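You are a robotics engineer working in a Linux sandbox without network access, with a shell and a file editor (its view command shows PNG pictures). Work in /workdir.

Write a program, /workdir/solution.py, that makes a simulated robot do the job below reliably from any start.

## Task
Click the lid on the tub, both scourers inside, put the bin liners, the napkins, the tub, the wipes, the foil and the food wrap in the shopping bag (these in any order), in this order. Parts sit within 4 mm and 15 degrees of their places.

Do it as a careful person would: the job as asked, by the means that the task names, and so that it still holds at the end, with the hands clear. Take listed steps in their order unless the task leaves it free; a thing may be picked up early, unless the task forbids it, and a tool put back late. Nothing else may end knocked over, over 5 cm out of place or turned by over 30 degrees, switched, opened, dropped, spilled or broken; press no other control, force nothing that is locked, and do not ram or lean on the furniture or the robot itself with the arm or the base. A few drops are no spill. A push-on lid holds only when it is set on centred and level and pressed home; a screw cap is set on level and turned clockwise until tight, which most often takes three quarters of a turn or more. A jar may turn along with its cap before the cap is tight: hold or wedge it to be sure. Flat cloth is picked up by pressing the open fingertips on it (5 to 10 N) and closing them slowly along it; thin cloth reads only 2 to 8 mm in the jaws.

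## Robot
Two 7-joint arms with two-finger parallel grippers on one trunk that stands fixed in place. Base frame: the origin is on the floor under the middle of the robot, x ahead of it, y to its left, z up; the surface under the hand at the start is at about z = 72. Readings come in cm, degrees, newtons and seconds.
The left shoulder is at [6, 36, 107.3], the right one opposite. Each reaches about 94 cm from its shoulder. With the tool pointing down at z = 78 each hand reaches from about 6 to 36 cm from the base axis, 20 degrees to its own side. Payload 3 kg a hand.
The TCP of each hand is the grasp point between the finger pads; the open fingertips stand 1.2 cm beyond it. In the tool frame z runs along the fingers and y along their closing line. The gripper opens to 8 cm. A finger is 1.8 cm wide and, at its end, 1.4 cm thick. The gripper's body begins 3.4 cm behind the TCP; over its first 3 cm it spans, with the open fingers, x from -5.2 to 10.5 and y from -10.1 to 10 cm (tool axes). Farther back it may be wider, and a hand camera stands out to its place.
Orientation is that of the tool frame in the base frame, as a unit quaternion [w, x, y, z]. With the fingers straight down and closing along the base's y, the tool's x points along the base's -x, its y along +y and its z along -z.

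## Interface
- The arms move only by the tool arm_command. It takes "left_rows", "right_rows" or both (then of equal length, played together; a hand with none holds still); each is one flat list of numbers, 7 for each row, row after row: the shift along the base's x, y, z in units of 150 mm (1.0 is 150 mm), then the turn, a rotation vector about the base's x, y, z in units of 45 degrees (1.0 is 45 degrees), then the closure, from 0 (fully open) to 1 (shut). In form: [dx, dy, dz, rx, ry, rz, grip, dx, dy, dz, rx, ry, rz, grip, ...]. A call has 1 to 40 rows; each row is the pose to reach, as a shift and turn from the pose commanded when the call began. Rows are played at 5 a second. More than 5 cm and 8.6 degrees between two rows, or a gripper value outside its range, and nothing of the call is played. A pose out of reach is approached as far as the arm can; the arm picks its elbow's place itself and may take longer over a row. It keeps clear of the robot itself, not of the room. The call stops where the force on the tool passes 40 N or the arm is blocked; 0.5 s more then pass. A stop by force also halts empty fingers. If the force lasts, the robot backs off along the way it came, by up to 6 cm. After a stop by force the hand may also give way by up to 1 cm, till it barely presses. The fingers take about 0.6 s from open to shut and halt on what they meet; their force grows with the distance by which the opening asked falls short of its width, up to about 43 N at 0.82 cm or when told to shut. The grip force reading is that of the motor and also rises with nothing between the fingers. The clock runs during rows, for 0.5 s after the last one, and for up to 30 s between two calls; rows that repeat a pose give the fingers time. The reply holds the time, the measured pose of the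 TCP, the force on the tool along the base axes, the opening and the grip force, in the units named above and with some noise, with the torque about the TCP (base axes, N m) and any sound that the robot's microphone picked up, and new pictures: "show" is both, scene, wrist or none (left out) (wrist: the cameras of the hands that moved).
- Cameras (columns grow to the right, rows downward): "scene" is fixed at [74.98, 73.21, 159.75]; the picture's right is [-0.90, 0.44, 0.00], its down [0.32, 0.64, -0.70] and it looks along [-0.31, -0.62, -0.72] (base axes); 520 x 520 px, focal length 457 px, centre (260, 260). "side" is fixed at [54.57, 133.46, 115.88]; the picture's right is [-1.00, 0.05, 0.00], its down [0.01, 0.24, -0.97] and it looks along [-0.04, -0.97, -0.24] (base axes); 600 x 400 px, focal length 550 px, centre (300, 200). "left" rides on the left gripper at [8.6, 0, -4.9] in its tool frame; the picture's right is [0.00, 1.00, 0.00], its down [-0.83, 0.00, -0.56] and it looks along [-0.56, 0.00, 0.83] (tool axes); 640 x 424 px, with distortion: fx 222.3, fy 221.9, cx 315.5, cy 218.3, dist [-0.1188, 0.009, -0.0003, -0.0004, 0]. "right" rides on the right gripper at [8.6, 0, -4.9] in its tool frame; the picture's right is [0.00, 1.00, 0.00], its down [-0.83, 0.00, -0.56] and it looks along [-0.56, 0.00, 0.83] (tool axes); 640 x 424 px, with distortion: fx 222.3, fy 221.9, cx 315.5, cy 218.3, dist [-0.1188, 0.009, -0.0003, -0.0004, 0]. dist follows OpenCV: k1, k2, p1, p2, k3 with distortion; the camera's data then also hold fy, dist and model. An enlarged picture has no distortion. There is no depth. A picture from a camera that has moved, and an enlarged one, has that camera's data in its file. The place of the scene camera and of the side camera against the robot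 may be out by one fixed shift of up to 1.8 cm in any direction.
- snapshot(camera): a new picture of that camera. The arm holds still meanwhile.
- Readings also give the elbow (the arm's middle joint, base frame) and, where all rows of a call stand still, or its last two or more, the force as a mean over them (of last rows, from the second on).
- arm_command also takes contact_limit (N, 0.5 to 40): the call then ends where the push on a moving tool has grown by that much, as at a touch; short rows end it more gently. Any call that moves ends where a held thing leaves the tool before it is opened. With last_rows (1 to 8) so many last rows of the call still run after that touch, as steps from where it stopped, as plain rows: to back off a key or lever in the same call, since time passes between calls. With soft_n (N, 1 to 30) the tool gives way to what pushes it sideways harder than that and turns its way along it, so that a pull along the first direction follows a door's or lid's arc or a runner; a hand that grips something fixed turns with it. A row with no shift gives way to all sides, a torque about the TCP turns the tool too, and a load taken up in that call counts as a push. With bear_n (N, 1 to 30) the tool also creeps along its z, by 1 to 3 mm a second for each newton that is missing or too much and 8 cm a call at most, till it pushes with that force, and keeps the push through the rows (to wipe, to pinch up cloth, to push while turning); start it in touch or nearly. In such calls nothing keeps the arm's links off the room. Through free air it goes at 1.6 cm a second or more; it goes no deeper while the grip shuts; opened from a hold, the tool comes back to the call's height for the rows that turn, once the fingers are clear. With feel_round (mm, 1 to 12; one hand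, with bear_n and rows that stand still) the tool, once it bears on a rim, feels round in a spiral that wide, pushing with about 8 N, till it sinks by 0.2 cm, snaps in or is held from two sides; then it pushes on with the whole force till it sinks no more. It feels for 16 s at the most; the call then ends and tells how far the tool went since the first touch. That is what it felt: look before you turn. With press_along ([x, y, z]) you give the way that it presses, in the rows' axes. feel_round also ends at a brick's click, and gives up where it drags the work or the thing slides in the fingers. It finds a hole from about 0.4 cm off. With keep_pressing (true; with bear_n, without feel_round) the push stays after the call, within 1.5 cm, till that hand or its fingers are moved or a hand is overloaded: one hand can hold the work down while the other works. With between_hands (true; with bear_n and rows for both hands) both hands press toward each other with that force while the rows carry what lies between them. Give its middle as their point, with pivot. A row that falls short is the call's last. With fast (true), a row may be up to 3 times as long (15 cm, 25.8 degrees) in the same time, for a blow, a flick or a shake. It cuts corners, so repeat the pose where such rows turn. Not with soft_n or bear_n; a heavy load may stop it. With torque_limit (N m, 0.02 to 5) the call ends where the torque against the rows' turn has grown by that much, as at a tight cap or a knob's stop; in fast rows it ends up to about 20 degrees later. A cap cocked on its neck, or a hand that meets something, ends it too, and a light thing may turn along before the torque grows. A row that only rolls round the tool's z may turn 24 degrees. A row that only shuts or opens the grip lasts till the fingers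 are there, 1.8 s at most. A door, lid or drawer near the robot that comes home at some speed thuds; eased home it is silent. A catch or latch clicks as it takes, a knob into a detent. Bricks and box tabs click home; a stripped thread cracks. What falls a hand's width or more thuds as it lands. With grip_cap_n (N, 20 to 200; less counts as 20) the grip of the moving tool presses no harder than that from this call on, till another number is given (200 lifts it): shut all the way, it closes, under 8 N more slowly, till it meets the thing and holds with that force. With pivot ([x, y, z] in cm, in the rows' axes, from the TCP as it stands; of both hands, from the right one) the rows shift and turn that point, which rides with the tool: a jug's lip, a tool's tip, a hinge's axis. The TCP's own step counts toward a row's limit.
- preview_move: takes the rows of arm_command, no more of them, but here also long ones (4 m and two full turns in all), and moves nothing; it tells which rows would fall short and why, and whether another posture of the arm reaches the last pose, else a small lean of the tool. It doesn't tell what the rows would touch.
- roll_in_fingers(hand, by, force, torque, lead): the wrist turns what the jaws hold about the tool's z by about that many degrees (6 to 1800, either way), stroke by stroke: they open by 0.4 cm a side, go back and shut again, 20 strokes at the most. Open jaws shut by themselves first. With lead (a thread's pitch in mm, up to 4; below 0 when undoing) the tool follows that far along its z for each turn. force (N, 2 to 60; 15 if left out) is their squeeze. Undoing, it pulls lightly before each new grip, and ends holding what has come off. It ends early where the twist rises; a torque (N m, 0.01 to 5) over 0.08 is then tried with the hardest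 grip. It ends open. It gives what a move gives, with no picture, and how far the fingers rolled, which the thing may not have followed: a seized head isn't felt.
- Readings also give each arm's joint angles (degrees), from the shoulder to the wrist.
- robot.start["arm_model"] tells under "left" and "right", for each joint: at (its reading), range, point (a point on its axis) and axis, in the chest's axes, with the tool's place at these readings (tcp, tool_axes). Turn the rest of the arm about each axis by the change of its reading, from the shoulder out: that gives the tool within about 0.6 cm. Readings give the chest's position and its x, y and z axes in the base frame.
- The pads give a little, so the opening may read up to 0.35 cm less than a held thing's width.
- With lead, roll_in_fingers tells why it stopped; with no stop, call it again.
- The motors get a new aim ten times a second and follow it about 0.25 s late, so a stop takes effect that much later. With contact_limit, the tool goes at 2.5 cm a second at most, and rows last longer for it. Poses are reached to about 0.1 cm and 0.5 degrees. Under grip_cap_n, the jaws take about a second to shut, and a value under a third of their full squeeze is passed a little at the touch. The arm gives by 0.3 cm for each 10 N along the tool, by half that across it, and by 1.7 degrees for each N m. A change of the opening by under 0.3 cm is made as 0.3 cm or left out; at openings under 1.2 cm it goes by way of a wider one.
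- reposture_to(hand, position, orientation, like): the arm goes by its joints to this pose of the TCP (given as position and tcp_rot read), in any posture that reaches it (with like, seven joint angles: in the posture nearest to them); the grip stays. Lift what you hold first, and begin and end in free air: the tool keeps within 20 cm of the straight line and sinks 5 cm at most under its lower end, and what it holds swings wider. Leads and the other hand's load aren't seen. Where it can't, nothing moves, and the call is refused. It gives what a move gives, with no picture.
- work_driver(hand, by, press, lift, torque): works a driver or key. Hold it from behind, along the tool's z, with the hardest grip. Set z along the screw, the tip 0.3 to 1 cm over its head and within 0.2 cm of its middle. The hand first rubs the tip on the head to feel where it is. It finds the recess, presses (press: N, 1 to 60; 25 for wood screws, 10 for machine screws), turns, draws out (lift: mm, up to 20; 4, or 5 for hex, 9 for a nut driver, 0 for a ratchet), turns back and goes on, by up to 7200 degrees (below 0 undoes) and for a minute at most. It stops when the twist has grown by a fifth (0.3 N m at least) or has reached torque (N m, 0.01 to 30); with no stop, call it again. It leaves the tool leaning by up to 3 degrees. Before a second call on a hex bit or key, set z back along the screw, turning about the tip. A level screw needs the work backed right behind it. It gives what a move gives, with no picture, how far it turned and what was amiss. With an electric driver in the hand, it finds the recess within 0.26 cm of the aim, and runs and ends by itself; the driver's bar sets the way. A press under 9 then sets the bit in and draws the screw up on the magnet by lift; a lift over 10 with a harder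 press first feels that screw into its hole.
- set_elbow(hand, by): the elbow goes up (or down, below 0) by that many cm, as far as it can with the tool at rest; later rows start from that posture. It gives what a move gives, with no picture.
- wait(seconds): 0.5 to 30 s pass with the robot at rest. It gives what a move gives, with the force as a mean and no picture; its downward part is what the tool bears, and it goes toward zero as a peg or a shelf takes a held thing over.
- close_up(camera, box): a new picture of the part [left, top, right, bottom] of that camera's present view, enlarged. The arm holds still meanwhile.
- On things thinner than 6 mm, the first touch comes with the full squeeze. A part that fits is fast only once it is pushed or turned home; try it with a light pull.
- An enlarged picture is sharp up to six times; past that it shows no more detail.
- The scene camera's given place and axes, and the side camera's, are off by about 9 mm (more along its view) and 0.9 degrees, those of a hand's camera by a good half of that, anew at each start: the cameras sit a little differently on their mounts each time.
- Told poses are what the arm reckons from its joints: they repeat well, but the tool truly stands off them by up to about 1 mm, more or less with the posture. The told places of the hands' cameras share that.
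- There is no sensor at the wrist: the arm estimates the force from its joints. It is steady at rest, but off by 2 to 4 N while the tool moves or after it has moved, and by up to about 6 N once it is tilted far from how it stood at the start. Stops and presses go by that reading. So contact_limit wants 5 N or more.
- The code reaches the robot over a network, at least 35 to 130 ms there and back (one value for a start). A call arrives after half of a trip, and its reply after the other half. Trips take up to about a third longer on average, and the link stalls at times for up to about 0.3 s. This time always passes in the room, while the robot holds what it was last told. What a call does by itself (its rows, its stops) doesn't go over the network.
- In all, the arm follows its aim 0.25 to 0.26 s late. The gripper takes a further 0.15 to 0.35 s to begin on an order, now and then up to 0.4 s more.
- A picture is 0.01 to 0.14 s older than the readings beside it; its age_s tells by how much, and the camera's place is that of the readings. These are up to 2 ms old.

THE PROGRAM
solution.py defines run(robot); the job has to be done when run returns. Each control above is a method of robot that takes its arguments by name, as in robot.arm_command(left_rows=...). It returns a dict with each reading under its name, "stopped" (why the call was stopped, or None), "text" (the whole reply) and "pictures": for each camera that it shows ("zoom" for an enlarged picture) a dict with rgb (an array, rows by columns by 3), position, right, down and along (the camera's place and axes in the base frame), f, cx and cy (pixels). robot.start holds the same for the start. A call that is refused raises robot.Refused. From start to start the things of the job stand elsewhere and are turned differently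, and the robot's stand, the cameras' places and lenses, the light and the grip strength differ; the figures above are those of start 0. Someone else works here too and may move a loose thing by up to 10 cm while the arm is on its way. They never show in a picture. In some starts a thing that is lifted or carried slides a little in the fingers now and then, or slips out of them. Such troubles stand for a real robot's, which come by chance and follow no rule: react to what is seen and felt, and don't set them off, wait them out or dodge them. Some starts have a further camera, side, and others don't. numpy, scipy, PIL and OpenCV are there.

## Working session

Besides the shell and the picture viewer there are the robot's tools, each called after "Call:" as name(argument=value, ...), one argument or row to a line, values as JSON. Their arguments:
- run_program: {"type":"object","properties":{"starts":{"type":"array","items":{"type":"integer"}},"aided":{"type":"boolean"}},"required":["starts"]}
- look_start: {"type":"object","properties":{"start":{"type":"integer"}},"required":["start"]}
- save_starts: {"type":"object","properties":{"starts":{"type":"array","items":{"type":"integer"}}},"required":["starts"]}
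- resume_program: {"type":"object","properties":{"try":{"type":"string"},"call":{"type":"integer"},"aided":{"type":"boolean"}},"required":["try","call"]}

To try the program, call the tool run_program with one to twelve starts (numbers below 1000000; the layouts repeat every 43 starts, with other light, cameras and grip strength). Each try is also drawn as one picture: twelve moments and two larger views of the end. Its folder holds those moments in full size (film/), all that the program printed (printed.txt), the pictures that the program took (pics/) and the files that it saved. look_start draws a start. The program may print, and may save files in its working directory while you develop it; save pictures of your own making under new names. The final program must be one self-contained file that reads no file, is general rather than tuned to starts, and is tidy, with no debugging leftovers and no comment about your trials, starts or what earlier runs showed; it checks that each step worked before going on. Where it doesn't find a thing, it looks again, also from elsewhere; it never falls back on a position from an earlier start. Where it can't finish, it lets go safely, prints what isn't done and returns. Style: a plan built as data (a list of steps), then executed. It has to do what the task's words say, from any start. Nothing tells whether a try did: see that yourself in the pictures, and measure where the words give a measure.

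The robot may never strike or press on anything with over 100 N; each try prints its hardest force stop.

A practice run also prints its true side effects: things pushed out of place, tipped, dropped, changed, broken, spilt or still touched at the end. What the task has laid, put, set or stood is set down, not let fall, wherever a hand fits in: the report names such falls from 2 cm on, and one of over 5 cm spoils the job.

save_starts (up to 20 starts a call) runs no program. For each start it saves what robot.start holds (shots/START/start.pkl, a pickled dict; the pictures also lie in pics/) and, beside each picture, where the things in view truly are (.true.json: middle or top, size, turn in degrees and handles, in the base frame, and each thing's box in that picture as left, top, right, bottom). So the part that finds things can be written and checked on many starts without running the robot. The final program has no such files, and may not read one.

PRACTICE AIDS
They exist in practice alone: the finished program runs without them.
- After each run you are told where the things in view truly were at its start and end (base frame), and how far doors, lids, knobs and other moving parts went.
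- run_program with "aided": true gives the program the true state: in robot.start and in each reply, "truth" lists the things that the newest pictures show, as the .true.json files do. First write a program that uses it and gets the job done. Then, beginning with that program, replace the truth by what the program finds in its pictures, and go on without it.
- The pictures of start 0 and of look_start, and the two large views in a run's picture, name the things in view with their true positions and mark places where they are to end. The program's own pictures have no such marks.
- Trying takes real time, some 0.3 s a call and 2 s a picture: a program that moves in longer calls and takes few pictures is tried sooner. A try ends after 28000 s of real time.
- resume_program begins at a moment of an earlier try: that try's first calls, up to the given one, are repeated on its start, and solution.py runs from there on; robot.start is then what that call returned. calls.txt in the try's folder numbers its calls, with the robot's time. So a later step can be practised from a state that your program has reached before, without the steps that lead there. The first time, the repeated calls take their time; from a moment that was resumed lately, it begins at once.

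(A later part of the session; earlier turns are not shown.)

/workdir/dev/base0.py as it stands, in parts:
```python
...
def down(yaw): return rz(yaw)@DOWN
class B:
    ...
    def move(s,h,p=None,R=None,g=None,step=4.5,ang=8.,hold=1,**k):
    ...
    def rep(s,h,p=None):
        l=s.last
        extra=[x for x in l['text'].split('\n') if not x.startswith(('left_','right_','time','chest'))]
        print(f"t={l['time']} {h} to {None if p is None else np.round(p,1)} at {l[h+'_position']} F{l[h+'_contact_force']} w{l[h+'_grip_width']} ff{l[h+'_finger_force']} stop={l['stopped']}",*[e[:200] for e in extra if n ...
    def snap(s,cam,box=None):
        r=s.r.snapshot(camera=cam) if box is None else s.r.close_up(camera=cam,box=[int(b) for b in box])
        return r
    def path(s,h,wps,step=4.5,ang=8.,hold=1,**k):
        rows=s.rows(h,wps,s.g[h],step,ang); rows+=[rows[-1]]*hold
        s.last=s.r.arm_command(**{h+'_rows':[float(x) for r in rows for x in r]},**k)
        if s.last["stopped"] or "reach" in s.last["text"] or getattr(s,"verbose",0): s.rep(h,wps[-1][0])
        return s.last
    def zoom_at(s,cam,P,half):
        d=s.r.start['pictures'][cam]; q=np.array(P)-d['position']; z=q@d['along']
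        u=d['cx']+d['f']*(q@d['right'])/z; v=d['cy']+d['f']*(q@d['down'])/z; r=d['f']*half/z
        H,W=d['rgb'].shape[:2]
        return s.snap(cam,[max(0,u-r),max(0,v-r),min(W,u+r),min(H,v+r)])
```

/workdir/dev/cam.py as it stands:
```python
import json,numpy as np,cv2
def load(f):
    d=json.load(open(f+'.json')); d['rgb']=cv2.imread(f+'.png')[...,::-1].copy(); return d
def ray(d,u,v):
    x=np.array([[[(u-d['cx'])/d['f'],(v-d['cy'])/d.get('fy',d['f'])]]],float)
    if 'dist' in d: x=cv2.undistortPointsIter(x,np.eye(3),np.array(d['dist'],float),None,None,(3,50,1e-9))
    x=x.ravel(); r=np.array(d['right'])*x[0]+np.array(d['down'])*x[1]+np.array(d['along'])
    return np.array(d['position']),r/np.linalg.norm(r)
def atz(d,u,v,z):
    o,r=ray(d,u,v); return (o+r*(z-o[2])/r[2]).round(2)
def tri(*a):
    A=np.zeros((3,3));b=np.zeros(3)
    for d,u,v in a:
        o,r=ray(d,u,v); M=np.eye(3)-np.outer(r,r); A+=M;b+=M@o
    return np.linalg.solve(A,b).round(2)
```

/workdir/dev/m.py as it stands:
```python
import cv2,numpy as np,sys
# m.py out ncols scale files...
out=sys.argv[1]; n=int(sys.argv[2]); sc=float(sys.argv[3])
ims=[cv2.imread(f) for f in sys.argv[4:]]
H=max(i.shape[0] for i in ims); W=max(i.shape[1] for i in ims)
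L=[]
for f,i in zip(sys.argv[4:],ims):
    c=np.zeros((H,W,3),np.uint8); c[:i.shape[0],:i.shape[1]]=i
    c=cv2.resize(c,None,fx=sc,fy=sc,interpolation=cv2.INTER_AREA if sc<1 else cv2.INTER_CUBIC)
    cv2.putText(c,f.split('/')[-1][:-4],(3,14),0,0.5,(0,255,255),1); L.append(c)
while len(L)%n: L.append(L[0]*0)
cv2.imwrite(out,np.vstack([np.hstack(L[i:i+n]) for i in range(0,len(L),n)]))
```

Call:
run_program(
  starts=[8,0,2],
  aided=true,
)

```text
start 8: the program ran to its end; ended at 81 s after 52 calls; force stops 2, the hardest at 46 N; side effects: none; picture: runs/007_start8/film.png
truly, at the start (base frame, cm): tub middle [43.8, 28.5, 73.0], turned -180.0 degrees; steel scourer middle [61.2, 23.3, 73.7], turned 29.0 degrees; steel scourer middle [33.4, 42.9, 73.7], turned -146.0 degrees; tub lid middle [50.0, 41.0, 73.4], turned -89.0 degrees; bin liners middle [63.7, 40.8, 74.6], turned -56.0 degrees; shopping bag middle [47.4, 1.0, 79.2]; napkins middle [73.8, -14.0, 74.1], turned 51.0 degrees; wipes middle [55.9, -36.6, 73.6], turned -34.0 degrees; foil middle [36.2, -40.2, 74.1], turned -85.0 degrees; food wrap middle [43.9, -29.5, 74.1], turned -177.0 degrees
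truly, at the end (base frame, cm): tub middle [43.7, 28.4, 73.0], turned 180.0 degrees; steel scourer middle [41.4, 28.5, 74.1], turned 124.0 degrees; steel scourer middle [46.1, 28.4, 74.1], turned -147.0 degrees; tub lid middle [43.7, 28.4, 74.9], turned 0.0 degrees; bin liners middle [63.7, 40.8, 74.6], turned -56.0 degrees; shopping bag middle [47.4, 1.0, 79.2]; napkins middle [73.8, -14.0, 74.1], turned 51.0 degrees; wipes middle [55.9, -36.6, 73.6], turned -34.0 degrees; foil middle [36.2, -40.2, 74.1], turned -85.0 degrees; food wrap middle [43.9, -29.5, 74.1], turned -177.0 degrees
manded pose now lies on the row's line, as far along as the tool got heard: snap stops so far: 1, the hardest at 40 N stopped in row 9 (left hand): the force on the tool changed by as much as was asked; the commanded pose now lies on the row's line, as far along as the tool got
    [('tub', [43.8, 28.5, 73.1], 180.0, 0), ('tub lid', [43.8, 28.5, 74.9], 0.0, 0)]
t=68.0 left to [43.8 28.5 74. ] at [43.85, 28.48, 75.44] F[-0.3, 0.8, -0.2] w5.8 ff21.4 stop=stopped in row 6 (left hand): the force on the tool changed by as much as was asked; the commanded pose now lies on the row's line, as far along as the tool got stops so far: 1, the hardest at 40 N stopped in row 6 (left hand): the force on the tool changed by as much as was asked; the commanded pose now lies on the row's line, as far along as the tool got
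t=68.0 left to None at [43.85, 28.48, 75.44] F[-0.3, 0.8, -0.2] w5.8 ff21.4 stop=stopped in row 6 (left hand): the force on the tool changed by as much as was asked; the commanded pose now lies on the row's line, as far along as the tool got stops so far: 1, the hardest at 40 N stopped in row 6 (left hand): the force on the tool changed by as much as was asked; the commanded pose now lies on the row's line, as far along as the tool got
    [('tub', [43.8, 28.4, 73.1], 180.0, 0), ('tub lid', [43.8, 28.4, 74.9], 0.0, 0)]
    [('tub', [43.8, 28.5, 73.0], 180.0, 0), ('tub lid', [43.8, 28.5, 74.9], 0.0, 0)]
t=79.5 left to [43.8 28.5 76. ] at [43.89, 28.52, 77.51] F[-1.0, 0.3, 7.5] w0.79 ff0.1 stop=stopped in row 14 (left hand): the force on the tool passed its limit at 46 N (the readings are from after the stop); the commanded pose is now the measured one stops so far: 2, the hardest at 46 N stopped in row 14 (left hand): the force on the tool passed its limit at 46 N (the readings are from after the stop); the commanded pose is now the measured one
t=79.5 left to None at [43.89, 28.52, 77.51] F[-1.0, 0.3, 7.5] w0.79 ff0.1 stop=stopped in row 14 (left hand): the force on the tool passed its limit at 46 N (the readings are from after the stop); the commanded pose is now the measured one stops so far: 2, the hardest at 46 N stopped in row 14 (left hand): the force on the tool passed its limit at 46 N (the readings are from after the stop); the commanded pose is now the measured one
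    [('tub', [43.7, 28.4, 73.0], 180.0, 0), ('steel scourer', [41.4, 28.5, 74.1], 124.0, 0), ('steel scourer', [46.1, 28.4, 74.1], -147.0, 0), ('tub lid', [43.7, 28.4, 74.9], 0.0, 0)]

start 0: the program ran to its end; ended at 82 s after 52 calls; force stops 0; side effects: none; picture: runs/007_start0/film.png
truly, at the start (base frame, cm): tub middle [80.4, 26.1, 73.0], turned -14.0 degrees; steel scourer middle [61.0, 21.6, 73.7], turned 110.0 degrees; steel scourer middle [43.3, 30.6, 73.7], turned 65.0 degrees; tub lid middle [59.6, 31.8, 73.4], turned -167.0 degrees; bin liners middle [46.6, 45.4, 74.6], turned 151.0 degrees; shopping bag middle [52.4, -4.0, 79.2]; napkins middle [78.6, -22.7, 74.1], turned -133.0 degrees; wipes middle [70.1, -43.5, 73.6], turned -162.0 degrees; foil middle [40.5, -36.4, 74.1], turned 93.0 degrees; food wrap middle [52.7, -37.4, 74.1], turned 159.0 degrees
truly, at the end (base frame, cm): tub middle [80.7, 26.1, 73.0], turned -14.0 degrees; steel scourer middle [78.4, 26.7, 74.1], turned -174.0 degrees; steel scourer middle [83.1, 25.3, 74.1], turned 48.0 degrees; tub lid middle [80.7, 26.1, 74.9], turned 166.0 degrees; bin liners middle [46.6, 45.4, 74.6], turned 151.0 degrees; shopping bag middle [52.4, -4.0, 79.2]; napkins middle [78.6, -22.7, 74.1], turned -133.0 degrees; wipes middle [70.1, -43.5, 73.6], turned -162.0 degrees; foil middle [40.5, -36.4, 74.1], turned 93.0 degrees; food wrap middle [52.7, -37.4, 74.1], turned 159.0 degrees
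now lies on the row's line, as far along as the tool got
t=42.9 left to None at [82.75, 25.45, 75.32] F[-1.1, 0.5, 0.2] w4.2 ff17.5 stop=stopped in row 4 (left hand): the force on the tool changed by as much as was asked; the commanded pose now lies on the row's line, as far along as the tool got stopped in row 4 (left hand): the force on the tool changed by as much as was asked; the commanded pose now lies on the row's line, as far along as the tool got
    [('tub', [80.5, 26.0, 73.0], -14.0, 0), ('steel scourer', [78.2, 26.6, 74.2], -174.0, 0), ('steel scourer', [82.7, 25.4, 75.0], 51.0, 0)]
    [('tub', [80.5, 26.0, 73.0], -14.0, 0), ('steel scourer', [78.2, 26.6, 74.1], -174.0, 0), ('steel scourer', [82.9, 25.4, 74.1], 48.0, 0)]
t=56.8 left to None at [59.62, 31.77, 74.14] F[-1.4, -0.4, -0.8] w5.36 ff18.7 stop=None
t=58.6 left to None at [59.57, 31.8, 96.12] F[-1.3, 0.6, -0.8] w5.36 ff18.3 stop=None
    [('tub lid', [59.6, 31.8, 95.4], -167.0, 0)]
    [('tub', [80.5, 26.0, 73.0], -14.0, 0), ('tub lid', [80.5, 26.1, 78.3], 166.0, 0)]
t=64.5 left to [80.5 26.1 74.4] at [80.51, 26.09, 76.16] F[-1.0, 0.2, -1.0] w5.79 ff22.4 stop=stopped in row 9 (left hand): the force on the tool changed by as much as was asked; the commanded pose now lies on the row's line, as far along as the tool got stopped in row 9 (left hand): the force on the tool changed by as much as was asked; the commanded pose now lies on the row's line, as far along as the tool got
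t=64.5 left to None at [80.51, 26.09, 76.16] F[-1.0, 0.2, -1.0] w5.79 ff22.4 stop=stopped in row 9 (left hand): the force on the tool changed by as much as was asked; the commanded pose now lies on the row's line, as far along as the tool got stopped in row 9 (left hand): the force on the tool changed by as much as was asked; the commanded pose now lies on the row's line, as far along as the tool got
    [('tub', [80.5, 26.1, 73.0], -14.0, 0), ('tub lid', [80.5, 26.1, 75.5], 166.0, 0)]
t=67.0 left to None at [80.8, 26.01, 75.55] F[-8.2, 2.4, 24.3] w5.79 ff22.4 stop=None heard: snap
    [('tub', [80.8, 26.0, 73.0], -14.0, 0), ('tub lid', [80.8, 26.0, 74.9], 166.0, 0)]
    [('tub', [80.8, 26.0, 73.0], -14.0, 0), ('tub lid', [80.8, 26.0, 74.9], 166.0, 0)]
t=79.4 left to None at [80.8, 26.0, 77.48] F[-6.8, 0.3, 22.2] w0.8 ff0.2 stop=None
    [('tub', [80.7, 26.1, 73.0], -14.0, 0), ('steel scourer', [78.4, 26.7, 74.1], -174.0, 0), ('steel scourer', [83.1, 25.3, 74.1], 48.0, 0), ('tub lid', [80.7, 26.1, 74.9], 166.0, 0)]

start 2: the program ran to its end; ended at 79 s after 52 calls; force stops 0; side effects: none; picture: runs/007_start2/film.png
truly, at the start (base frame, cm): tub middle [70.4, 36.2, 73.0], turned 23.0 degrees; steel scourer middle [56.0, 52.4, 73.7], turned -117.0 degrees; steel scourer middle [53.5, 36.6, 73.7], turned -57.0 degrees; tub lid middle [73.3, 47.9, 73.4], turned -12.0 degrees; bin liners middle [88.9, 19.5, 74.6], turned 162.0 degrees; shopping bag middle [62.4, 6.0, 79.2]; napkins middle [85.3, -22.7, 74.1], turned 36.0 degrees; wipes middle [84.5, -34.5, 73.6], turned -95.0 degrees; foil middle [51.1, -26.3, 74.1], turned -80.0 degrees; food wrap middle [63.3, -21.7, 74.1], turned 176.0 degrees
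truly, at the end (base frame, cm): tub middle [70.7, 36.3, 73.0], turned 23.0 degrees; steel scourer middle [68.5, 35.4, 74.1], turned -94.0 degrees; steel scourer middle [72.9, 37.3, 74.1], turned -33.0 degrees; tub lid middle [70.7, 36.3, 74.9], turned 23.0 degrees; bin liners middle [88.9, 19.5, 74.6], turned 162.0 degrees; shopping bag middle [62.4, 6.0, 79.2]; napkins middle [85.3, -22.7, 74.1], turned 36.0 degrees; wipes middle [84.5, -34.5, 73.6], turned -95.0 degrees; foil middle [51.1, -26.3, 74.1], turned -80.0 degrees; food wrap middle [63.3, -21.7, 74.1], turned 176.0 degrees
anded pose now lies on the row's line, as far along as the tool got
t=40.5 left to None at [72.55, 37.14, 75.32] F[-1.4, 0.1, -0.8] w4.07 ff18.7 stop=stopped in row 4 (left hand): the force on the tool changed by as much as was asked; the commanded pose now lies on the row's line, as far along as the tool got stopped in row 4 (left hand): the force on the tool changed by as much as was asked; the commanded pose now lies on the row's line, as far along as the tool got
    [('tub', [70.5, 36.2, 73.0], 23.0, 0), ('steel scourer', [68.3, 35.3, 74.1], -94.0, 0), ('steel scourer', [72.6, 37.2, 74.2], -34.0, 1)]
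    [('tub', [70.5, 36.2, 73.0], 23.0, 0), ('steel scourer', [68.3, 35.3, 74.1], -94.0, 0), ('steel scourer', [72.6, 37.2, 74.1], -33.0, 0)]
t=53.7 left to None at [73.29, 47.92, 74.35] F[-0.5, -0.4, 0.6] w5.36 ff17.9 stop=None
t=55.7 left to None at [73.32, 47.94, 95.9] F[-1.8, 1.4, -0.7] w5.36 ff17.8 stop=None
    [('tub lid', [73.3, 47.9, 95.0], -12.0, 0)]
    [('tub', [70.5, 36.2, 73.0], 23.0, 0), ('tub lid', [70.8, 36.4, 78.1], 23.0, 0)]
t=61.5 left to [70.7 36.3 74.4] at [70.73, 36.37, 76.44] F[-1.4, 0.9, 0.4] w5.81 ff20.9 stop=stopped in row 8 (left hand): the force on the tool changed by as much as was asked; the commanded pose now lies on the row's line, as far along as the tool got stopped in row 8 (left hand): the force on the tool changed by as much as was asked; the commanded pose now lies on the row's line, as far along as the tool got
t=61.5 left to None at [70.73, 36.37, 76.44] F[-1.4, 0.9, 0.4] w5.81 ff20.9 stop=stopped in row 8 (left hand): the force on the tool changed by as much as was asked; the commanded pose now lies on the row's line, as far along as the tool got stopped in row 8 (left hand): the force on the tool changed by as much as was asked; the commanded pose now lies on the row's line, as far along as the tool got
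    [('tub', [70.6, 36.2, 73.0], 23.0, 0), ('tub lid', [70.7, 36.4, 75.5], 23.0, 0)]
t=64.3 left to None at [70.84, 36.29, 74.65] F[-3.1, 1.1, 12.4] w5.81 ff20.9 stop=None heard: snap
    [('tub', [70.7, 36.3, 73.0], 23.0, 0), ('tub lid', [70.7, 36.3, 74.9], 23.0, 0)]
    [('tub', [70.7, 36.3, 73.0], 23.0, 0), ('tub lid', [70.7, 36.3, 74.9], 23.0, 0)]
t=76.5 left to None at [70.91, 36.32, 77.49] F[-7.8, 0.1, 27.6] w0.8 ff0.1 stop=None
    [('tub', [70.7, 36.3, 73.0], 23.0, 0), ('steel scourer', [68.5, 35.4, 74.1], -94.0, 0), ('steel scourer', [72.9, 37.3, 74.1], -33.0, 0), ('tub lid', [70.7, 36.3, 74.9], 23.0, 0)]
```

```bash
cd /workdir; for d in $(ls -d runs/* | tail -3); do echo $d; cut -c1-420 $d/printed.txt | sed 's/steel scourer/sc/g; s/left to None //' ; done
```

```text
runs/007_start0
{'stopped': None, 'text': 'left hand would fall short: row 2 (row 2: joint 7 at its end (1 is at the shoulder); short by 30.4 cm and 46.0 degrees; no clear posture reaches the last pose from here)', 'left hand would fall short': 'row 2 (row 2: joint 7 at its end (1 is at the shoulder); short by 30.4 cm and 46.0 degrees; no clear posture reaches the last pose from here)', 'pictures': {}}
t=11.1 at [60.96, 21.62, 74.0] F[-1.3, 0.0, 0.0] w4.2 ff16.8 stop=None
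t=12.9 at [60.99, 21.58, 96.07] F[-0.8, -0.3, -1.4] w4.2 ff17.1 stop=None
    [('sc', [61.0, 21.5, 95.8], 110.0, 0), ('sc', [43.3, 30.6, 73.7], 65.0, 0)]
t=19.4 left to [78.1 26.7 74.4] at [78.14, 26.67, 75.31] F[-0.4, 0.4, 0.0] w4.2 ff17.2 stop=stopped in row 4 (left hand): the force on the tool changed by as much as was asked; the commanded pose now lies on the row's line, as far along as the tool got stopped in row 4 (left hand): the force on the tool changed by as much as was asked; the commanded pose now lies on the row's line, as far along as the tool got
t=19.4 at [78.14, 26.67, 75.31] F[-0.4, 0.4, 0.0] w4.2 ff17.2 stop=stopped in row 4 (left hand): the force on the tool changed by as much as was asked; the commanded pose now lies on the row's line, as far along as the tool got stopped in row 4 (left hand): the force on the tool changed by as much as was asked; the commanded pose now lies on the row's line, as far along as the tool got
    [('tub', [80.5, 26.0, 73.0], -14.0, 0), ('sc', [78.2, 26.6, 75.0], -174.0, 1), ('sc', [43.3, 30.6, 73.7], 65.0, 0)]
    [('tub', [80.5, 26.1, 73.0], -14.0, 0), ('sc', [78.2, 26.6, 74.1], -173.0, 0), ('sc', [43.3, 30.6, 73.7], 65.0, 0)]
t=34.6 at [43.32, 30.56, 74.0] F[0.0, 0.4, -0.2] w4.2 ff17.2 stop=None
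t=36.4 at [43.25, 30.6, 95.99] F[-1.1, -0.1, -0.8] w4.2 ff17.2 stop=None
    [('sc', [78.2, 26.6, 74.1], -173.0, 0), ('sc', [43.2, 30.6, 95.7], 65.0, 0)]
t=42.9 left to [82.7 25.5 74.4] at [82.75, 25.45, 75.32] F[-1.1, 0.5, 0.2] w4.2 ff17.5 stop=stopped in row 4 (left hand): the force on the tool changed by as much as was asked; the commanded pose now lies on the row's line, as far along as the tool got stopped in row 4 (left hand): the force on the tool changed by as much as was asked; the commanded pose now lies on the row's line, as far along as the tool got
t=42.9 at [82.75, 25.45, 75.32] F[-1.1, 0.5, 0.2] w4.2 ff17.5 stop=stopped in row 4 (left hand): the force on the tool changed by as much as was asked; the commanded pose now lies on the row's line, as far along as the tool got stopped in row 4 (left hand): the force on the tool changed by as much as was asked; the commanded pose now lies on the row's line, as far along as the tool got
    [('tub', [80.5, 26.0, 73.0], -14.0, 0), ('sc', [78.2, 26.6, 74.2], -174.0, 0), ('sc', [82.7, 25.4, 75.0], 51.0, 0)]
    [('tub', [80.5, 26.0, 73.0], -14.0, 0), ('sc', [78.2, 26.6, 74.1], -174.0, 0), ('sc', [82.9, 25.4, 74.1], 48.0, 0)]
t=56.8 at [59.62, 31.77, 74.14] F[-1.4, -0.4, -0.8] w5.36 ff18.7 stop=None
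t=58.6 at [59.57, 31.8, 96.12] F[-1.3, 0.6, -0.8] w5.36 ff18.3 stop=None
    [('tub lid', [59.6, 31.8, 95.4], -167.0, 0)]
    [('tub', [80.5, 26.0, 73.0], -14.0, 0), ('tub lid', [80.5, 26.1, 78.3], 166.0, 0)]
t=64.5 left to [80.5 26.1 74.4] at [80.51, 26.09, 76.16] F[-1.0, 0.2, -1.0] w5.79 ff22.4 stop=stopped in row 9 (left hand): the force on the tool changed by as much as was asked; the commanded pose now lies on the row's line, as far along as the tool got stopped in row 9 (left hand): the force on the tool changed by as much as was asked; the commanded pose now lies on the row's line, as far along as the tool got
t=64.5 at [80.51, 26.09, 76.16] F[-1.0, 0.2, -1.0] w5.79 ff22.4 stop=stopped in row 9 (left hand): the force on the tool changed by as much as was asked; the commanded pose now lies on the row's line, as far along as the tool got stopped in row 9 (left hand): the force on the tool changed by as much as was asked; the commanded pose now lies on the row's line, as far along as the tool got
    [('tub', [80.5, 26.1, 73.0], -14.0, 0), ('tub lid', [80.5, 26.1, 75.5], 166.0, 0)]
t=67.0 at [80.8, 26.01, 75.55] F[-8.2, 2.4, 24.3] w5.79 ff22.4 stop=None heard: snap
    [('tub', [80.8, 26.0, 73.0], -14.0, 0), ('tub lid', [80.8, 26.0, 74.9], 166.0, 0)]
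    [('tub', [80.8, 26.0, 73.0], -14.0, 0), ('tub lid', [80.8, 26.0, 74.9], 166.0, 0)]
t=79.4 at [80.8, 26.0, 77.48] F[-6.8, 0.3, 22.2] w0.8 ff0.2 stop=None
    [('tub', [80.7, 26.1, 73.0], -14.0, 0), ('sc', [78.4, 26.7, 74.1], -174.0, 0), ('sc', [83.1, 25.3, 74.1], 48.0, 0), ('tub lid', [80.7, 26.1, 74.9], 166.0, 0)]
runs/007_start2
{'stopped': None, 'text': 'left hand would fall short: row 2 (row 2: joint 7 at its end (1 is at the shoulder); short by 28.9 cm and 44.0 degrees; no clear posture reaches the last pose from here)', 'left hand would fall short': 'row 2 (row 2: joint 7 at its end (1 is at the shoulder); short by 28.9 cm and 44.0 degrees; no clear posture reaches the last pose from here)', 'pictures': {}}
t=9.9 at [55.99, 52.41, 74.79] F[-0.9, 0.2, 1.0] w4.1 ff17.7 stop=None
t=11.7 at [55.98, 52.44, 96.04] F[-1.1, 0.4, -0.6] w4.1 ff17.8 stop=None
    [('sc', [56.0, 52.5, 94.9], -117.0, 0), ('sc', [53.5, 36.6, 73.7], -57.0, 0)]
t=18.9 left to [68.2 35.3 74.4] at [68.24, 35.27, 75.33] F[-0.3, 0.6, 0.7] w4.1 ff18.0 stop=stopped in row 4 (left hand): the force on the tool changed by as much as was asked; the commanded pose now lies on the row's line, as far along as the tool got stopped in row 4 (left hand): the force on the tool changed by as much as was asked; the commanded pose now lies on the row's line, as far along as the tool got
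t=18.9 at [68.24, 35.27, 75.33] F[-0.3, 0.6, 0.7] w4.1 ff18.0 stop=stopped in row 4 (left hand): the force on the tool changed by as much as was asked; the commanded pose now lies on the row's line, as far along as the tool got stopped in row 4 (left hand): the force on the tool changed by as much as was asked; the commanded pose now lies on the row's line, as far along as the tool got
    [('tub', [70.5, 36.2, 73.0], 23.0, 0), ('sc', [68.3, 35.3, 74.2], -94.0, 0), ('sc', [53.5, 36.6, 73.7], -57.0, 0)]
    [('tub', [70.5, 36.2, 73.0], 23.0, 0), ('sc', [68.3, 35.3, 74.1], -94.0, 0), ('sc', [53.5, 36.6, 73.7], -57.0, 0)]
t=33.0 at [53.5, 36.64, 74.83] F[-2.3, 1.4, 0.3] w4.07 ff17.6 stop=None
t=34.8 at [53.5, 36.54, 95.98] F[0.7, -0.3, -0.2] w4.07 ff18.7 stop=None
    [('sc', [68.3, 35.3, 74.1], -94.0, 0), ('sc', [53.5, 36.5, 94.8], -57.0, 0)]
t=40.5 left to [72.6 37.1 74.4] at [72.55, 37.14, 75.32] F[-1.4, 0.1, -0.8] w4.07 ff18.7 stop=stopped in row 4 (left hand): the force on the tool changed by as much as was asked; the commanded pose now lies on the row's line, as far along as the tool got stopped in row 4 (left hand): the force on the tool changed by as much as was asked; the commanded pose now lies on the row's line, as far along as the tool got
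t=40.5 at [72.55, 37.14, 75.32] F[-1.4, 0.1, -0.8] w4.07 ff18.7 stop=stopped in row 4 (left hand): the force on the tool changed by as much as was asked; the commanded pose now lies on the row's line, as far along as the tool got stopped in row 4 (left hand): the force on the tool changed by as much as was asked; the commanded pose now lies on the row's line, as far along as the tool got
    [('tub', [70.5, 36.2, 73.0], 23.0, 0), ('sc', [68.3, 35.3, 74.1], -94.0, 0), ('sc', [72.6, 37.2, 74.2], -34.0, 1)]
    [('tub', [70.5, 36.2, 73.0], 23.0, 0), ('sc', [68.3, 35.3, 74.1], -94.0, 0), ('sc', [72.6, 37.2, 74.1], -33.0, 0)]
t=53.7 at [73.29, 47.92, 74.35] F[-0.5, -0.4, 0.6] w5.36 ff17.9 stop=None
t=55.7 at [73.32, 47.94, 95.9] F[-1.8, 1.4, -0.7] w5.36 ff17.8 stop=None
    [('tub lid', [73.3, 47.9, 95.0], -12.0, 0)]
    [('tub', [70.5, 36.2, 73.0], 23.0, 0), ('tub lid', [70.8, 36.4, 78.1], 23.0, 0)]
t=61.5 left to [70.7 36.3 74.4] at [70.73, 36.37, 76.44] F[-1.4, 0.9, 0.4] w5.81 ff20.9 stop=stopped in row 8 (left hand): the force on the tool changed by as much as was asked; the commanded pose now lies on the row's line, as far along as the tool got stopped in row 8 (left hand): the force on the tool changed by as much as was asked; the commanded pose now lies on the row's line, as far along as the tool got
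t=61.5 at [70.73, 36.37, 76.44] F[-1.4, 0.9, 0.4] w5.81 ff20.9 stop=stopped in row 8 (left hand): the force on the tool changed by as much as was asked; the commanded pose now lies on the row's line, as far along as the tool got stopped in row 8 (left hand): the force on the tool changed by as much as was asked; the commanded pose now lies on the row's line, as far along as the tool got
    [('tub', [70.6, 36.2, 73.0], 23.0, 0), ('tub lid', [70.7, 36.4, 75.5], 23.0, 0)]
t=64.3 at [70.84, 36.29, 74.65] F[-3.1, 1.1, 12.4] w5.81 ff20.9 stop=None heard: snap
    [('tub', [70.7, 36.3, 73.0], 23.0, 0), ('tub lid', [70.7, 36.3, 74.9], 23.0, 0)]
    [('tub', [70.7, 36.3, 73.0], 23.0, 0), ('tub lid', [70.7, 36.3, 74.9], 23.0, 0)]
t=76.5 at [70.91, 36.32, 77.49] F[-7.8, 0.1, 27.6] w0.8 ff0.1 stop=None
    [('tub', [70.7, 36.3, 73.0], 23.0, 0), ('sc', [68.5, 35.4, 74.1], -94.0, 0), ('sc', [72.9, 37.3, 74.1], -33.0, 0), ('tub lid', [70.7, 36.3, 74.9], 23.0, 0)]
runs/007_start8
{'stopped': None, 'text': 'left hand would fall short: row 2 (row 2: joint 7 at its end (1 is at the shoulder); short by 28.1 cm and 43.0 degrees; no clear posture reaches the last pose from here)', 'left hand would fall short': 'row 2 (row 2: joint 7 at its end (1 is at the shoulder); short by 28.1 cm and 43.0 degrees; no clear posture reaches the last pose from here)', 'pictures': {}}
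t=10.5 at [61.2, 23.34, 74.36] F[-0.9, -0.5, 1.3] w4.09 ff19.0 stop=None
t=12.3 at [61.17, 23.28, 96.04] F[-0.6, -0.9, 1.1] w4.09 ff18.9 stop=None
    [('sc', [61.2, 23.2, 95.4], 30.0, 0), ('sc', [33.4, 42.9, 73.7], -146.0, 0)]
t=19.1 left to [41.4 28.5 74.4] at [41.45, 28.56, 75.32] F[-0.6, -1.2, 0.5] w4.09 ff19.1 stop=stopped in row 4 (left hand): the force on the tool passed its limit at 40 N (the readings are from after the stop); the commanded pose is now the measured one stops so far: 1, the hardest at 40 N stopped in row 4 (left hand): the force on the tool passed its limit at 40 N (the readings are from after the stop); the commande
t=19.1 at [41.45, 28.56, 75.32] F[-0.6, -1.2, 0.5] w4.09 ff19.1 stop=stopped in row 4 (left hand): the force on the tool passed its limit at 40 N (the readings are from after the stop); the commanded pose is now the measured one stops so far: 1, the hardest at 40 N stopped in row 4 (left hand): the force on the tool passed its limit at 40 N (the readings are from after the stop); the commanded pose is no
    [('tub', [43.9, 28.5, 73.0], 180.0, 0), ('sc', [41.5, 28.5, 74.7], 120.0, 3), ('sc', [33.4, 42.9, 73.7], -146.0, 0)]
    [('tub', [43.9, 28.4, 73.0], 180.0, 0), ('sc', [41.3, 28.5, 74.1], 124.0, 0), ('sc', [33.4, 42.9, 73.7], -146.0, 0)]
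t=34.6 at [33.47, 42.91, 74.37] F[-0.2, -0.6, 1.9] w4.07 ff19.7 stop=None stops so far: 1, the hardest at 40 N
t=36.5 at [33.32, 42.98, 96.02] F[-0.9, -0.4, 0.7] w4.07 ff20.6 stop=None stops so far: 1, the hardest at 40 N
    [('sc', [41.3, 28.5, 74.1], 124.0, 0), ('sc', [33.2, 42.9, 95.4], -146.0, 0)]
t=42.2 left to [46.2 28.5 74.4] at [46.22, 28.43, 75.32] F[-1.5, -0.1, 3.2] w4.07 ff19.6 stop=stopped in row 4 (left hand): the force on the tool changed by as much as was asked; the commanded pose now lies on the row's line, as far along as the tool got stops so far: 1, the hardest at 40 N stopped in row 4 (left hand): the force on the tool changed by as much as was asked; the commanded pose now lies on the row's li
t=42.2 at [46.22, 28.43, 75.32] F[-1.5, -0.1, 3.2] w4.07 ff19.6 stop=stopped in row 4 (left hand): the force on the tool changed by as much as was asked; the commanded pose now lies on the row's line, as far along as the tool got stops so far: 1, the hardest at 40 N stopped in row 4 (left hand): the force on the tool changed by as much as was asked; the commanded pose now lies on the row's line, as far a
    [('tub', [43.8, 28.4, 73.1], 180.0, 0), ('sc', [41.2, 28.5, 74.1], 124.0, 0), ('sc', [46.1, 28.4, 74.7], -146.0, 1)]
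    [('tub', [43.8, 28.4, 73.0], 180.0, 0), ('sc', [41.2, 28.5, 74.1], 124.0, 0), ('sc', [46.1, 28.4, 74.1], -146.0, 0)]
t=57.0 at [50.0, 41.08, 74.15] F[-0.3, -1.0, 1.8] w5.45 ff17.3 stop=None stops so far: 1, the hardest at 40 N
t=58.8 at [50.05, 40.91, 95.97] F[-0.9, -1.1, 0.2] w5.45 ff17.0 stop=None stops so far: 1, the hardest at 40 N
    [('tub lid', [50.1, 40.9, 95.3], -89.0, 0)]
    [('tub', [43.8, 28.4, 73.0], 180.0, 0), ('tub lid', [43.8, 28.5, 78.2], 0.0, 0)]
t=66.2 left to [43.8 28.5 74.4] at [43.77, 28.56, 75.58] F[0.5, 0.0, -0.4] w5.8 ff21.4 stop=stopped in row 9 (left hand): the force on the tool changed by as much as was asked; the commanded pose now lies on the row's line, as far along as the tool got heard: snap stops so far: 1, the hardest at 40 N stopped in row 9 (left hand): the force on the tool changed by as much as was asked; the commanded pose now lies on th
t=66.2 at [43.77, 28.56, 75.58] F[0.5, 0.0, -0.4] w5.8 ff21.4 stop=stopped in row 9 (left hand): the force on the tool changed by as much as was asked; the commanded pose now lies on the row's line, as far along as the tool got heard: snap stops so far: 1, the hardest at 40 N stopped in row 9 (left hand): the force on the tool changed by as much as was asked; the commanded pose now lies on the row's line
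    [('tub', [43.8, 28.5, 73.1], 180.0, 0), ('tub lid', [43.8, 28.5, 74.9], 0.0, 0)]
t=68.0 left to [43.8 28.5 74. ] at [43.85, 28.48, 75.44] F[-0.3, 0.8, -0.2] w5.8 ff21.4 stop=stopped in row 6 (left hand): the force on the tool changed by as much as was asked; the commanded pose now lies on the row's line, as far along as the tool got stops so far: 1, the hardest at 40 N stopped in row 6 (left hand): the force on the tool changed by as much as was asked; the commanded pose now lies on the row's lin
t=68.0 at [43.85, 28.48, 75.44] F[-0.3, 0.8, -0.2] w5.8 ff21.4 stop=stopped in row 6 (left hand): the force on the tool changed by as much as was asked; the commanded pose now lies on the row's line, as far along as the tool got stops so far: 1, the hardest at 40 N stopped in row 6 (left hand): the force on the tool changed by as much as was asked; the commanded pose now lies on the row's line, as far al
    [('tub', [43.8, 28.4, 73.1], 180.0, 0), ('tub lid', [43.8, 28.4, 74.9], 0.0, 0)]
    [('tub', [43.8, 28.5, 73.0], 180.0, 0), ('tub lid', [43.8, 28.5, 74.9], 0.0, 0)]
t=79.5 left to [43.8 28.5 76. ] at [43.89, 28.52, 77.51] F[-1.0, 0.3, 7.5] w0.79 ff0.1 stop=stopped in row 14 (left hand): the force on the tool passed its limit at 46 N (the readings are from after the stop); the commanded pose is now the measured one stops so far: 2, the hardest at 46 N stopped in row 14 (left hand): the force on the tool passed its limit at 46 N (the readings are from after the stop); the commande
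t=79.5 at [43.89, 28.52, 77.51] F[-1.0, 0.3, 7.5] w0.79 ff0.1 stop=stopped in row 14 (left hand): the force on the tool passed its limit at 46 N (the readings are from after the stop); the commanded pose is now the measured one stops so far: 2, the hardest at 46 N stopped in row 14 (left hand): the force on the tool passed its limit at 46 N (the readings are from after the stop); the commanded pose is no
    [('tub', [43.7, 28.4, 73.0], 180.0, 0), ('sc', [41.4, 28.5, 74.1], 124.0, 0), ('sc', [46.1, 28.4, 74.1], -147.0, 0), ('tub lid', [43.7, 28.4, 74.9], 0.0, 0)]
```

```bash
cd /workdir/runs/007_start0/pics; ls *.png | tr '\n' ' '; python3 /workdir/dev/m.py /tmp/a.png 3 0.7 $(ls *left.png | sed -n '2p;3p;8p;9p;12p;13p') $(ls *zoom.png)
```

```text
000_left.png 000_right.png 000_scene.png 000_side.png 009_left.png 014_left.png 017_left.png 026_left.png 031_left.png 035_left.png 044_left.png 048_left.png 050_left.png 052_left.png 056_left.png 061_left.png 062_zoom.png 063_zoom.png 064_zoom.png 
```

View /tmp/a.png

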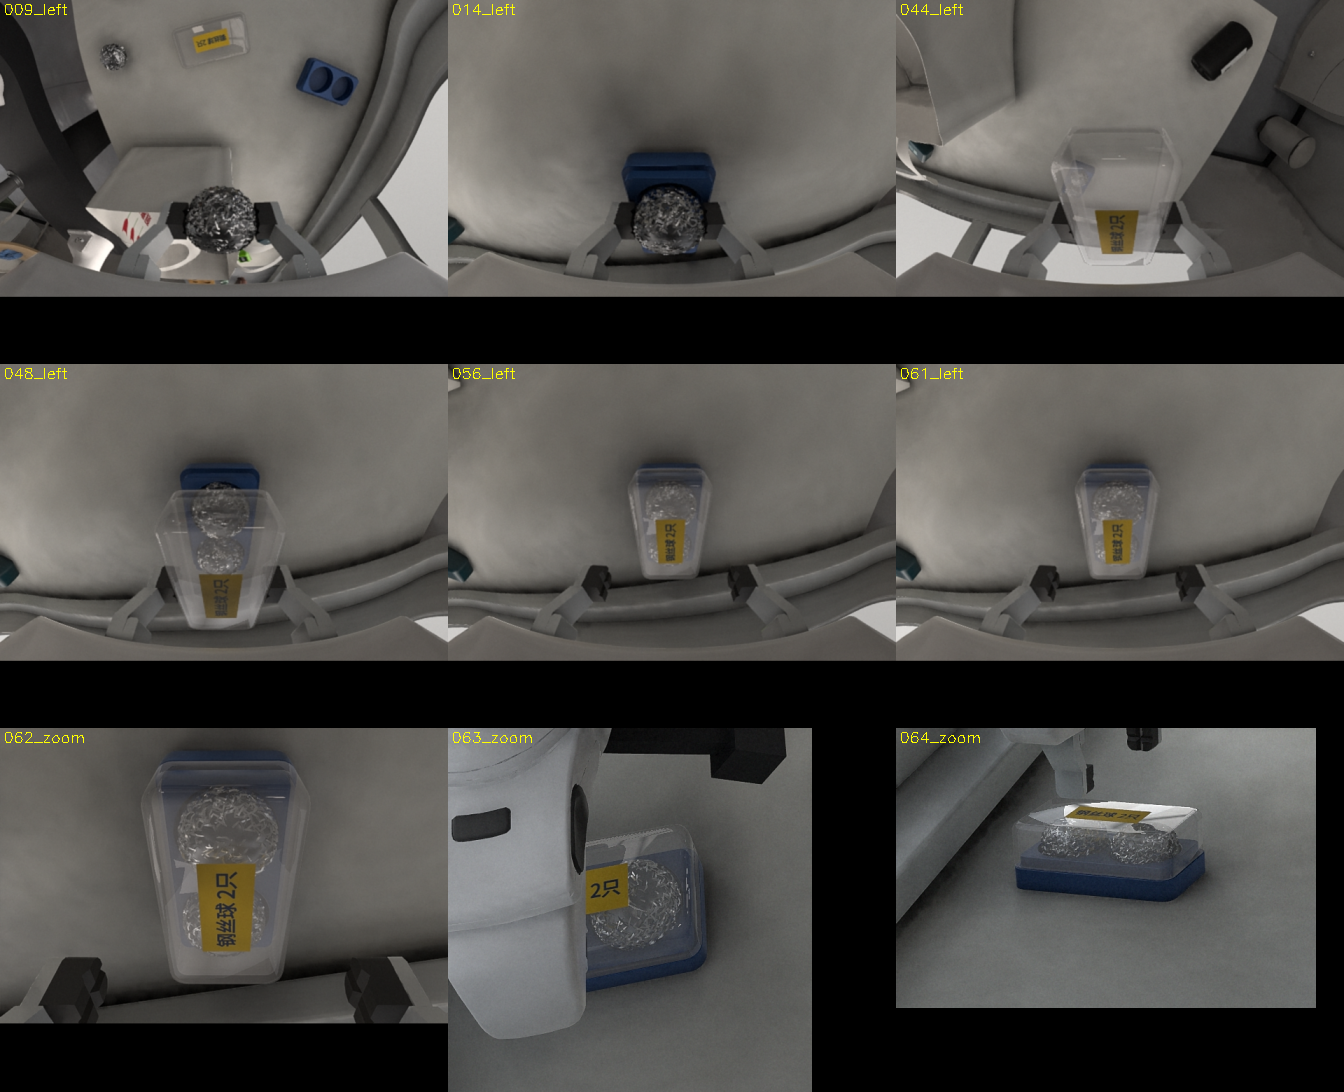

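```bash
cd /workdir; cat > dev/e6.py <<'E'
def run(robot):
    b=B(robot)
    d=robot.start['pictures']['side']; print(d['position'],d['along'])
    sgn=np.sign(d['position'][1])
    h='left' if sgn>0 else 'right'
    P=[d['position'][0],sgn*40,d['position'][2]-22]
    a=np.degrees(np.arctan2(d['along'][1],d['along'][0]))
    print(P,a)
    for y in [0,-90*sgn,-180*sgn]:
        b.move(h,P,down(y*0.5));b.move(h,P,down(y)); b.zoom_at('side',np.array(P)+[0,0,11],19); b.rep(h)
    b.move(h,P,down(-90*sgn))
    b.move(h,[50,sgn*35,105],down(0)); b.snap(h,[120,100,520,365])
    b.move(h,[70,sgn*35,90],down(0)); b.snap(h,[120,100,520,365])
E
cat dev/base0.py dev/e6.py > solution.py
```

```text
(no output)
```

Call:
run_program(
  starts=[0],
)

```text
start 0: the program ran to its end; ended at 21 s after 14 calls; force stops 0; side effects: none; picture: runs/008_start0/film.png
truly, at the start (base frame, cm): tub middle [80.4, 26.1, 73.0], turned -14.0 degrees; steel scourer middle [61.0, 21.6, 73.7], turned 110.0 degrees; steel scourer middle [43.3, 30.6, 73.7], turned 65.0 degrees; tub lid middle [59.6, 31.8, 73.4], turned -167.0 degrees; bin liners middle [46.6, 45.4, 74.6], turned 151.0 degrees; shopping bag middle [52.4, -4.0, 79.2]; napkins middle [78.6, -22.7, 74.1], turned -133.0 degrees; wipes middle [70.1, -43.5, 73.6], turned -162.0 degrees; foil middle [40.5, -36.4, 74.1], turned 93.0 degrees; food wrap middle [52.7, -37.4, 74.1], turned 159.0 degrees
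truly, at the end (base frame, cm): tub middle [80.4, 26.1, 73.0], turned -14.0 degrees; steel scourer middle [61.0, 21.6, 73.7], turned 110.0 degrees; steel scourer middle [43.3, 30.6, 73.7], turned 65.0 degrees; tub lid middle [59.6, 31.8, 73.4], turned -167.0 degrees; bin liners middle [46.6, 45.4, 74.6], turned 151.0 degrees; shopping bag middle [52.4, -4.0, 79.2]; napkins middle [78.6, -22.7, 74.1], turned -133.0 degrees; wipes middle [70.1, -43.5, 73.6], turned -162.0 degrees; foil middle [40.5, -36.4, 74.1], turned 93.0 degrees; food wrap middle [52.7, -37.4, 74.1], turned 159.0 degrees
[ 54.57 133.46 115.88] [-0.0443 -0.9688 -0.2437]
[np.float64(54.57), np.float64(40.0), np.float64(93.88)] -92.61812157458259
t=3.4 left to None at [54.59, 39.91, 93.86] F[-0.8, 0.4, -0.1] w8.0 ff0.1 stop=None
t=7.5 left to None at [54.57, 39.95, 93.88] F[-1.1, -0.4, -0.1] w8.0 ff0.1 stop=None
t=11.8 left to None at [54.56, 39.92, 93.86] F[-1.1, -0.9, -1.2] w8.0 ff0.1 stop=None
```

```bash
cd /workdir; d=$(ls -d runs/* | tail -1); cd $d/pics; ls *zoom.png; python3 /workdir/dev/m.py /tmp/a.png 3 1 $(ls *zoom.png)
```

```text
003_zoom.png
007_zoom.png
011_zoom.png
015_zoom.png
017_zoom.png
```

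View /tmp/a.png

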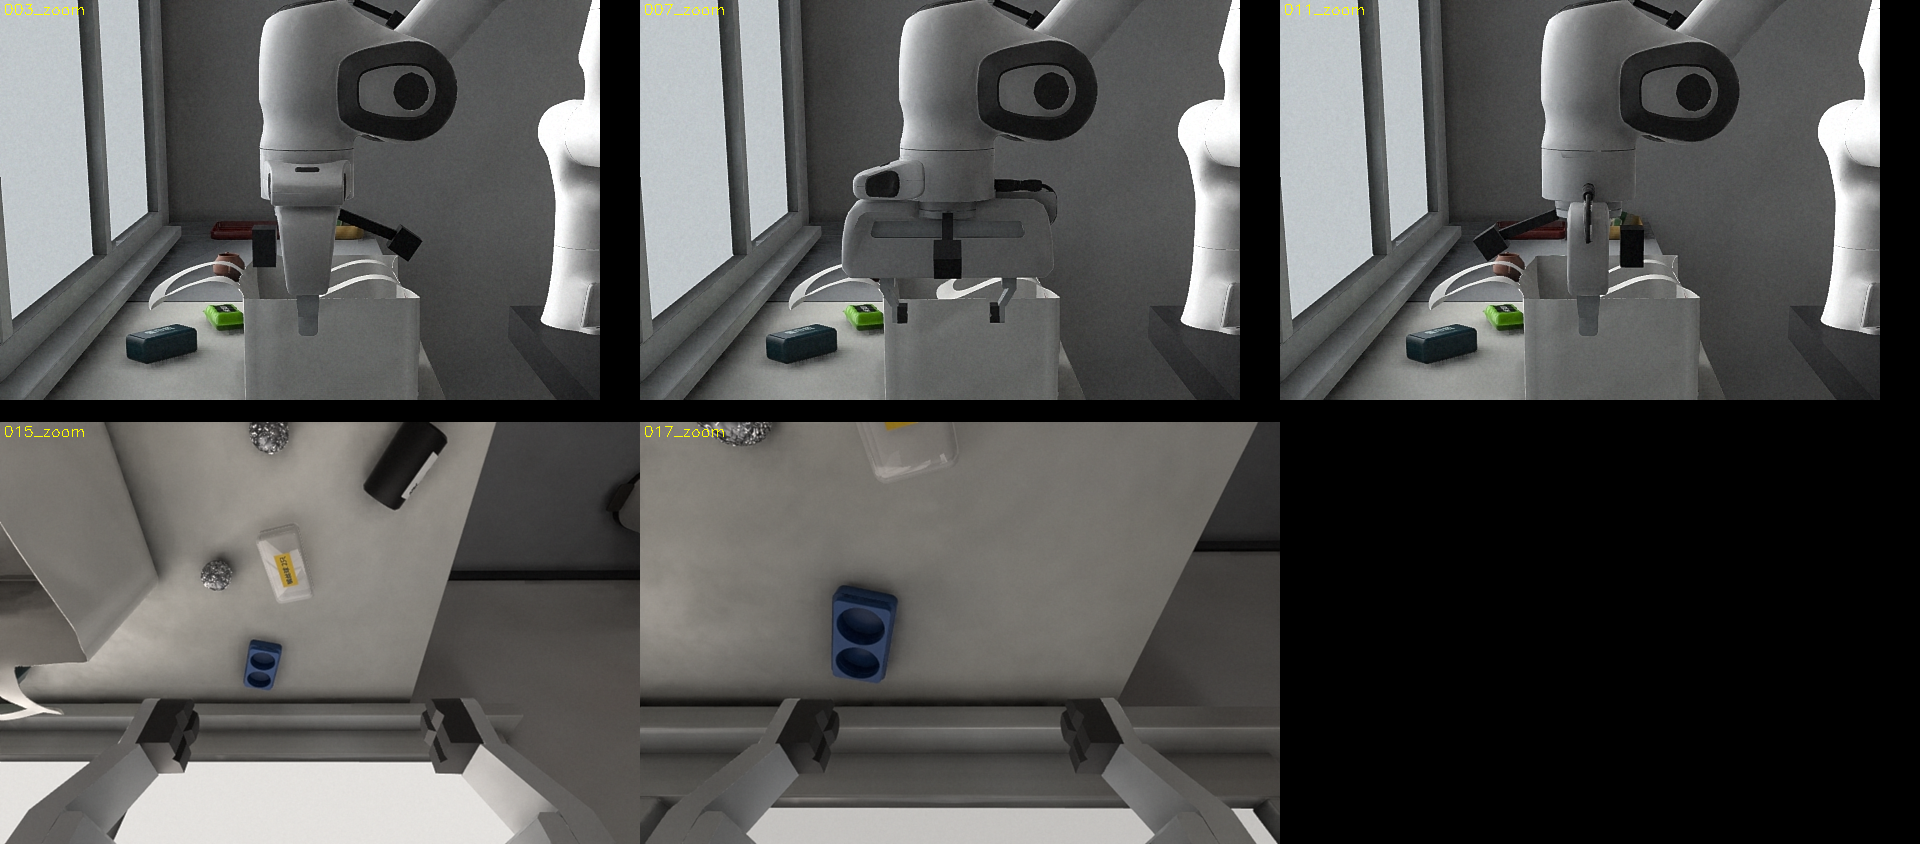

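```bash
cd /workdir/runs/008_start0/pics; python3 -c "
import sys; sys.path.insert(0,'/workdir/dev')
from cam import *
a=load('015_zoom'); b=load('017_zoom')
for d in (a,b):
    col=d['rgb'][270:,300:340].mean((1,2)); g=np.diff(col); print([(270+i,round(x)) for i,x in enumerate(g) if abs(x)>2.5])
def t2(v1,v2):
    o1,r1=ray(a,a['cx'],v1);o2,r2=ray(b,b['cx'],v2)
    s=np.linalg.solve(np.array([r1[[0,2]],-r2[[0,2]]]).T,(o2-o1)[[0,2]]); return (o1+r1*s[0]).round(1)
print(t2(281,285),t2(340,386),t2(308,330),t2(292,303))
print(atz(a,415,275,72),atz(b,478,278,72))
s=load('000_side'); print(s['position'])
print(tri((a,523,294),(s,-5+5,352)))
"

```

```text
[(270, -4), (271, -5), (272, -6), (273, -7), (274, -10), (275, -14), (276, -11), (277, -5), (279, -7), (280, 21), (281, 40), (282, 5), (291, 5), (292, 13), (293, 10), (294, -3), (295, -4), (296, -3), (297, -3), (298, -6), (299, -5), (300, -5), (302, -6), (303, -6), (304, -7), (305, -8), (306, -9), (307, -3), (308, 11), (309, 3), (310, 3), (311, 4), (312, 3), (313, 5), (314, 5), (315, 4), (330, 7), (331, -4), (333, 3), (334, -7), (335, -18), (336, -15), (337, -13), (338, 53), (339, 105), (340, 22), (341, -8)]
[(272, -4), (273, -5), (274, -6), (275, -6), (276, -8), (277, -7), (278, -5), (279, -4), (280, -3), (282, -4), (283, 25), (284, 28), (302, 3), (304, 20), (305, 20), (306, -22), (307, -3), (311, -3), (315, -4), (316, -3), (321, -3), (325, -4), (326, -5), (327, -4), (329, -5), (331, 6), (334, 3), (335, 3), (371, 4), (372, 7), (373, 4), (377, -4), (378, -3), (379, -7), (380, -15), (381, -5), (383, -8), (384, 28), (385, 97), (386, 16), (387, -5)]
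[ 53.9  35.1 100.4] [98.3 35.2 80.7] [93.2 35.2 77.1] [87.8 35.2 77.4]
[89.7  56.98 72.  ] [90.66 55.94 72.  ]
[54.57, 133.46, 115.88]
[86.64 72.61 80.72]
```

```bash
cd /workdir/runs/008_start0/pics; python3 -c "
import sys; sys.path.insert(0,'/workdir/dev')
from cam import *
import cv2
b=load('017_zoom'); s=load('003_zoom'); 
im=s['rgb'][...,::-1].copy()
o,r=ray(b,b['cx'],283.5)
def proj(d,P):
    q=np.array(P)-d['position']; z=q@d['along']; return (d['cx']+d['f']*(q@d['right'])/z, d['cy']+d['f']*(q@d['down'])/z)
im=cv2.resize(im[180:,:240],None,fx=3,fy=3,interpolation=cv2.INTER_CUBIC)
for z,c in [(72,(0,0,255)),(74,(0,255,0)),(76,(255,0,0)),(78,(0,255,255))]:
    P=o+r*(z-o[2])/r[2]; print(z,P.round(1))
    for y in np.arange(-60,40,8):
        u,v=proj(s,[P[0],y,z]); cv2.circle(im,(int(u*3),int((v-180)*3)),2,c,-1)
cv2.imwrite('/tmp/a.png',im)
"

```

```text
72 [91.8 35.1 72. ]
74 [89.1 35.1 74. ]
76 [86.4 35.1 76. ]
78 [83.8 35.  78. ]
```

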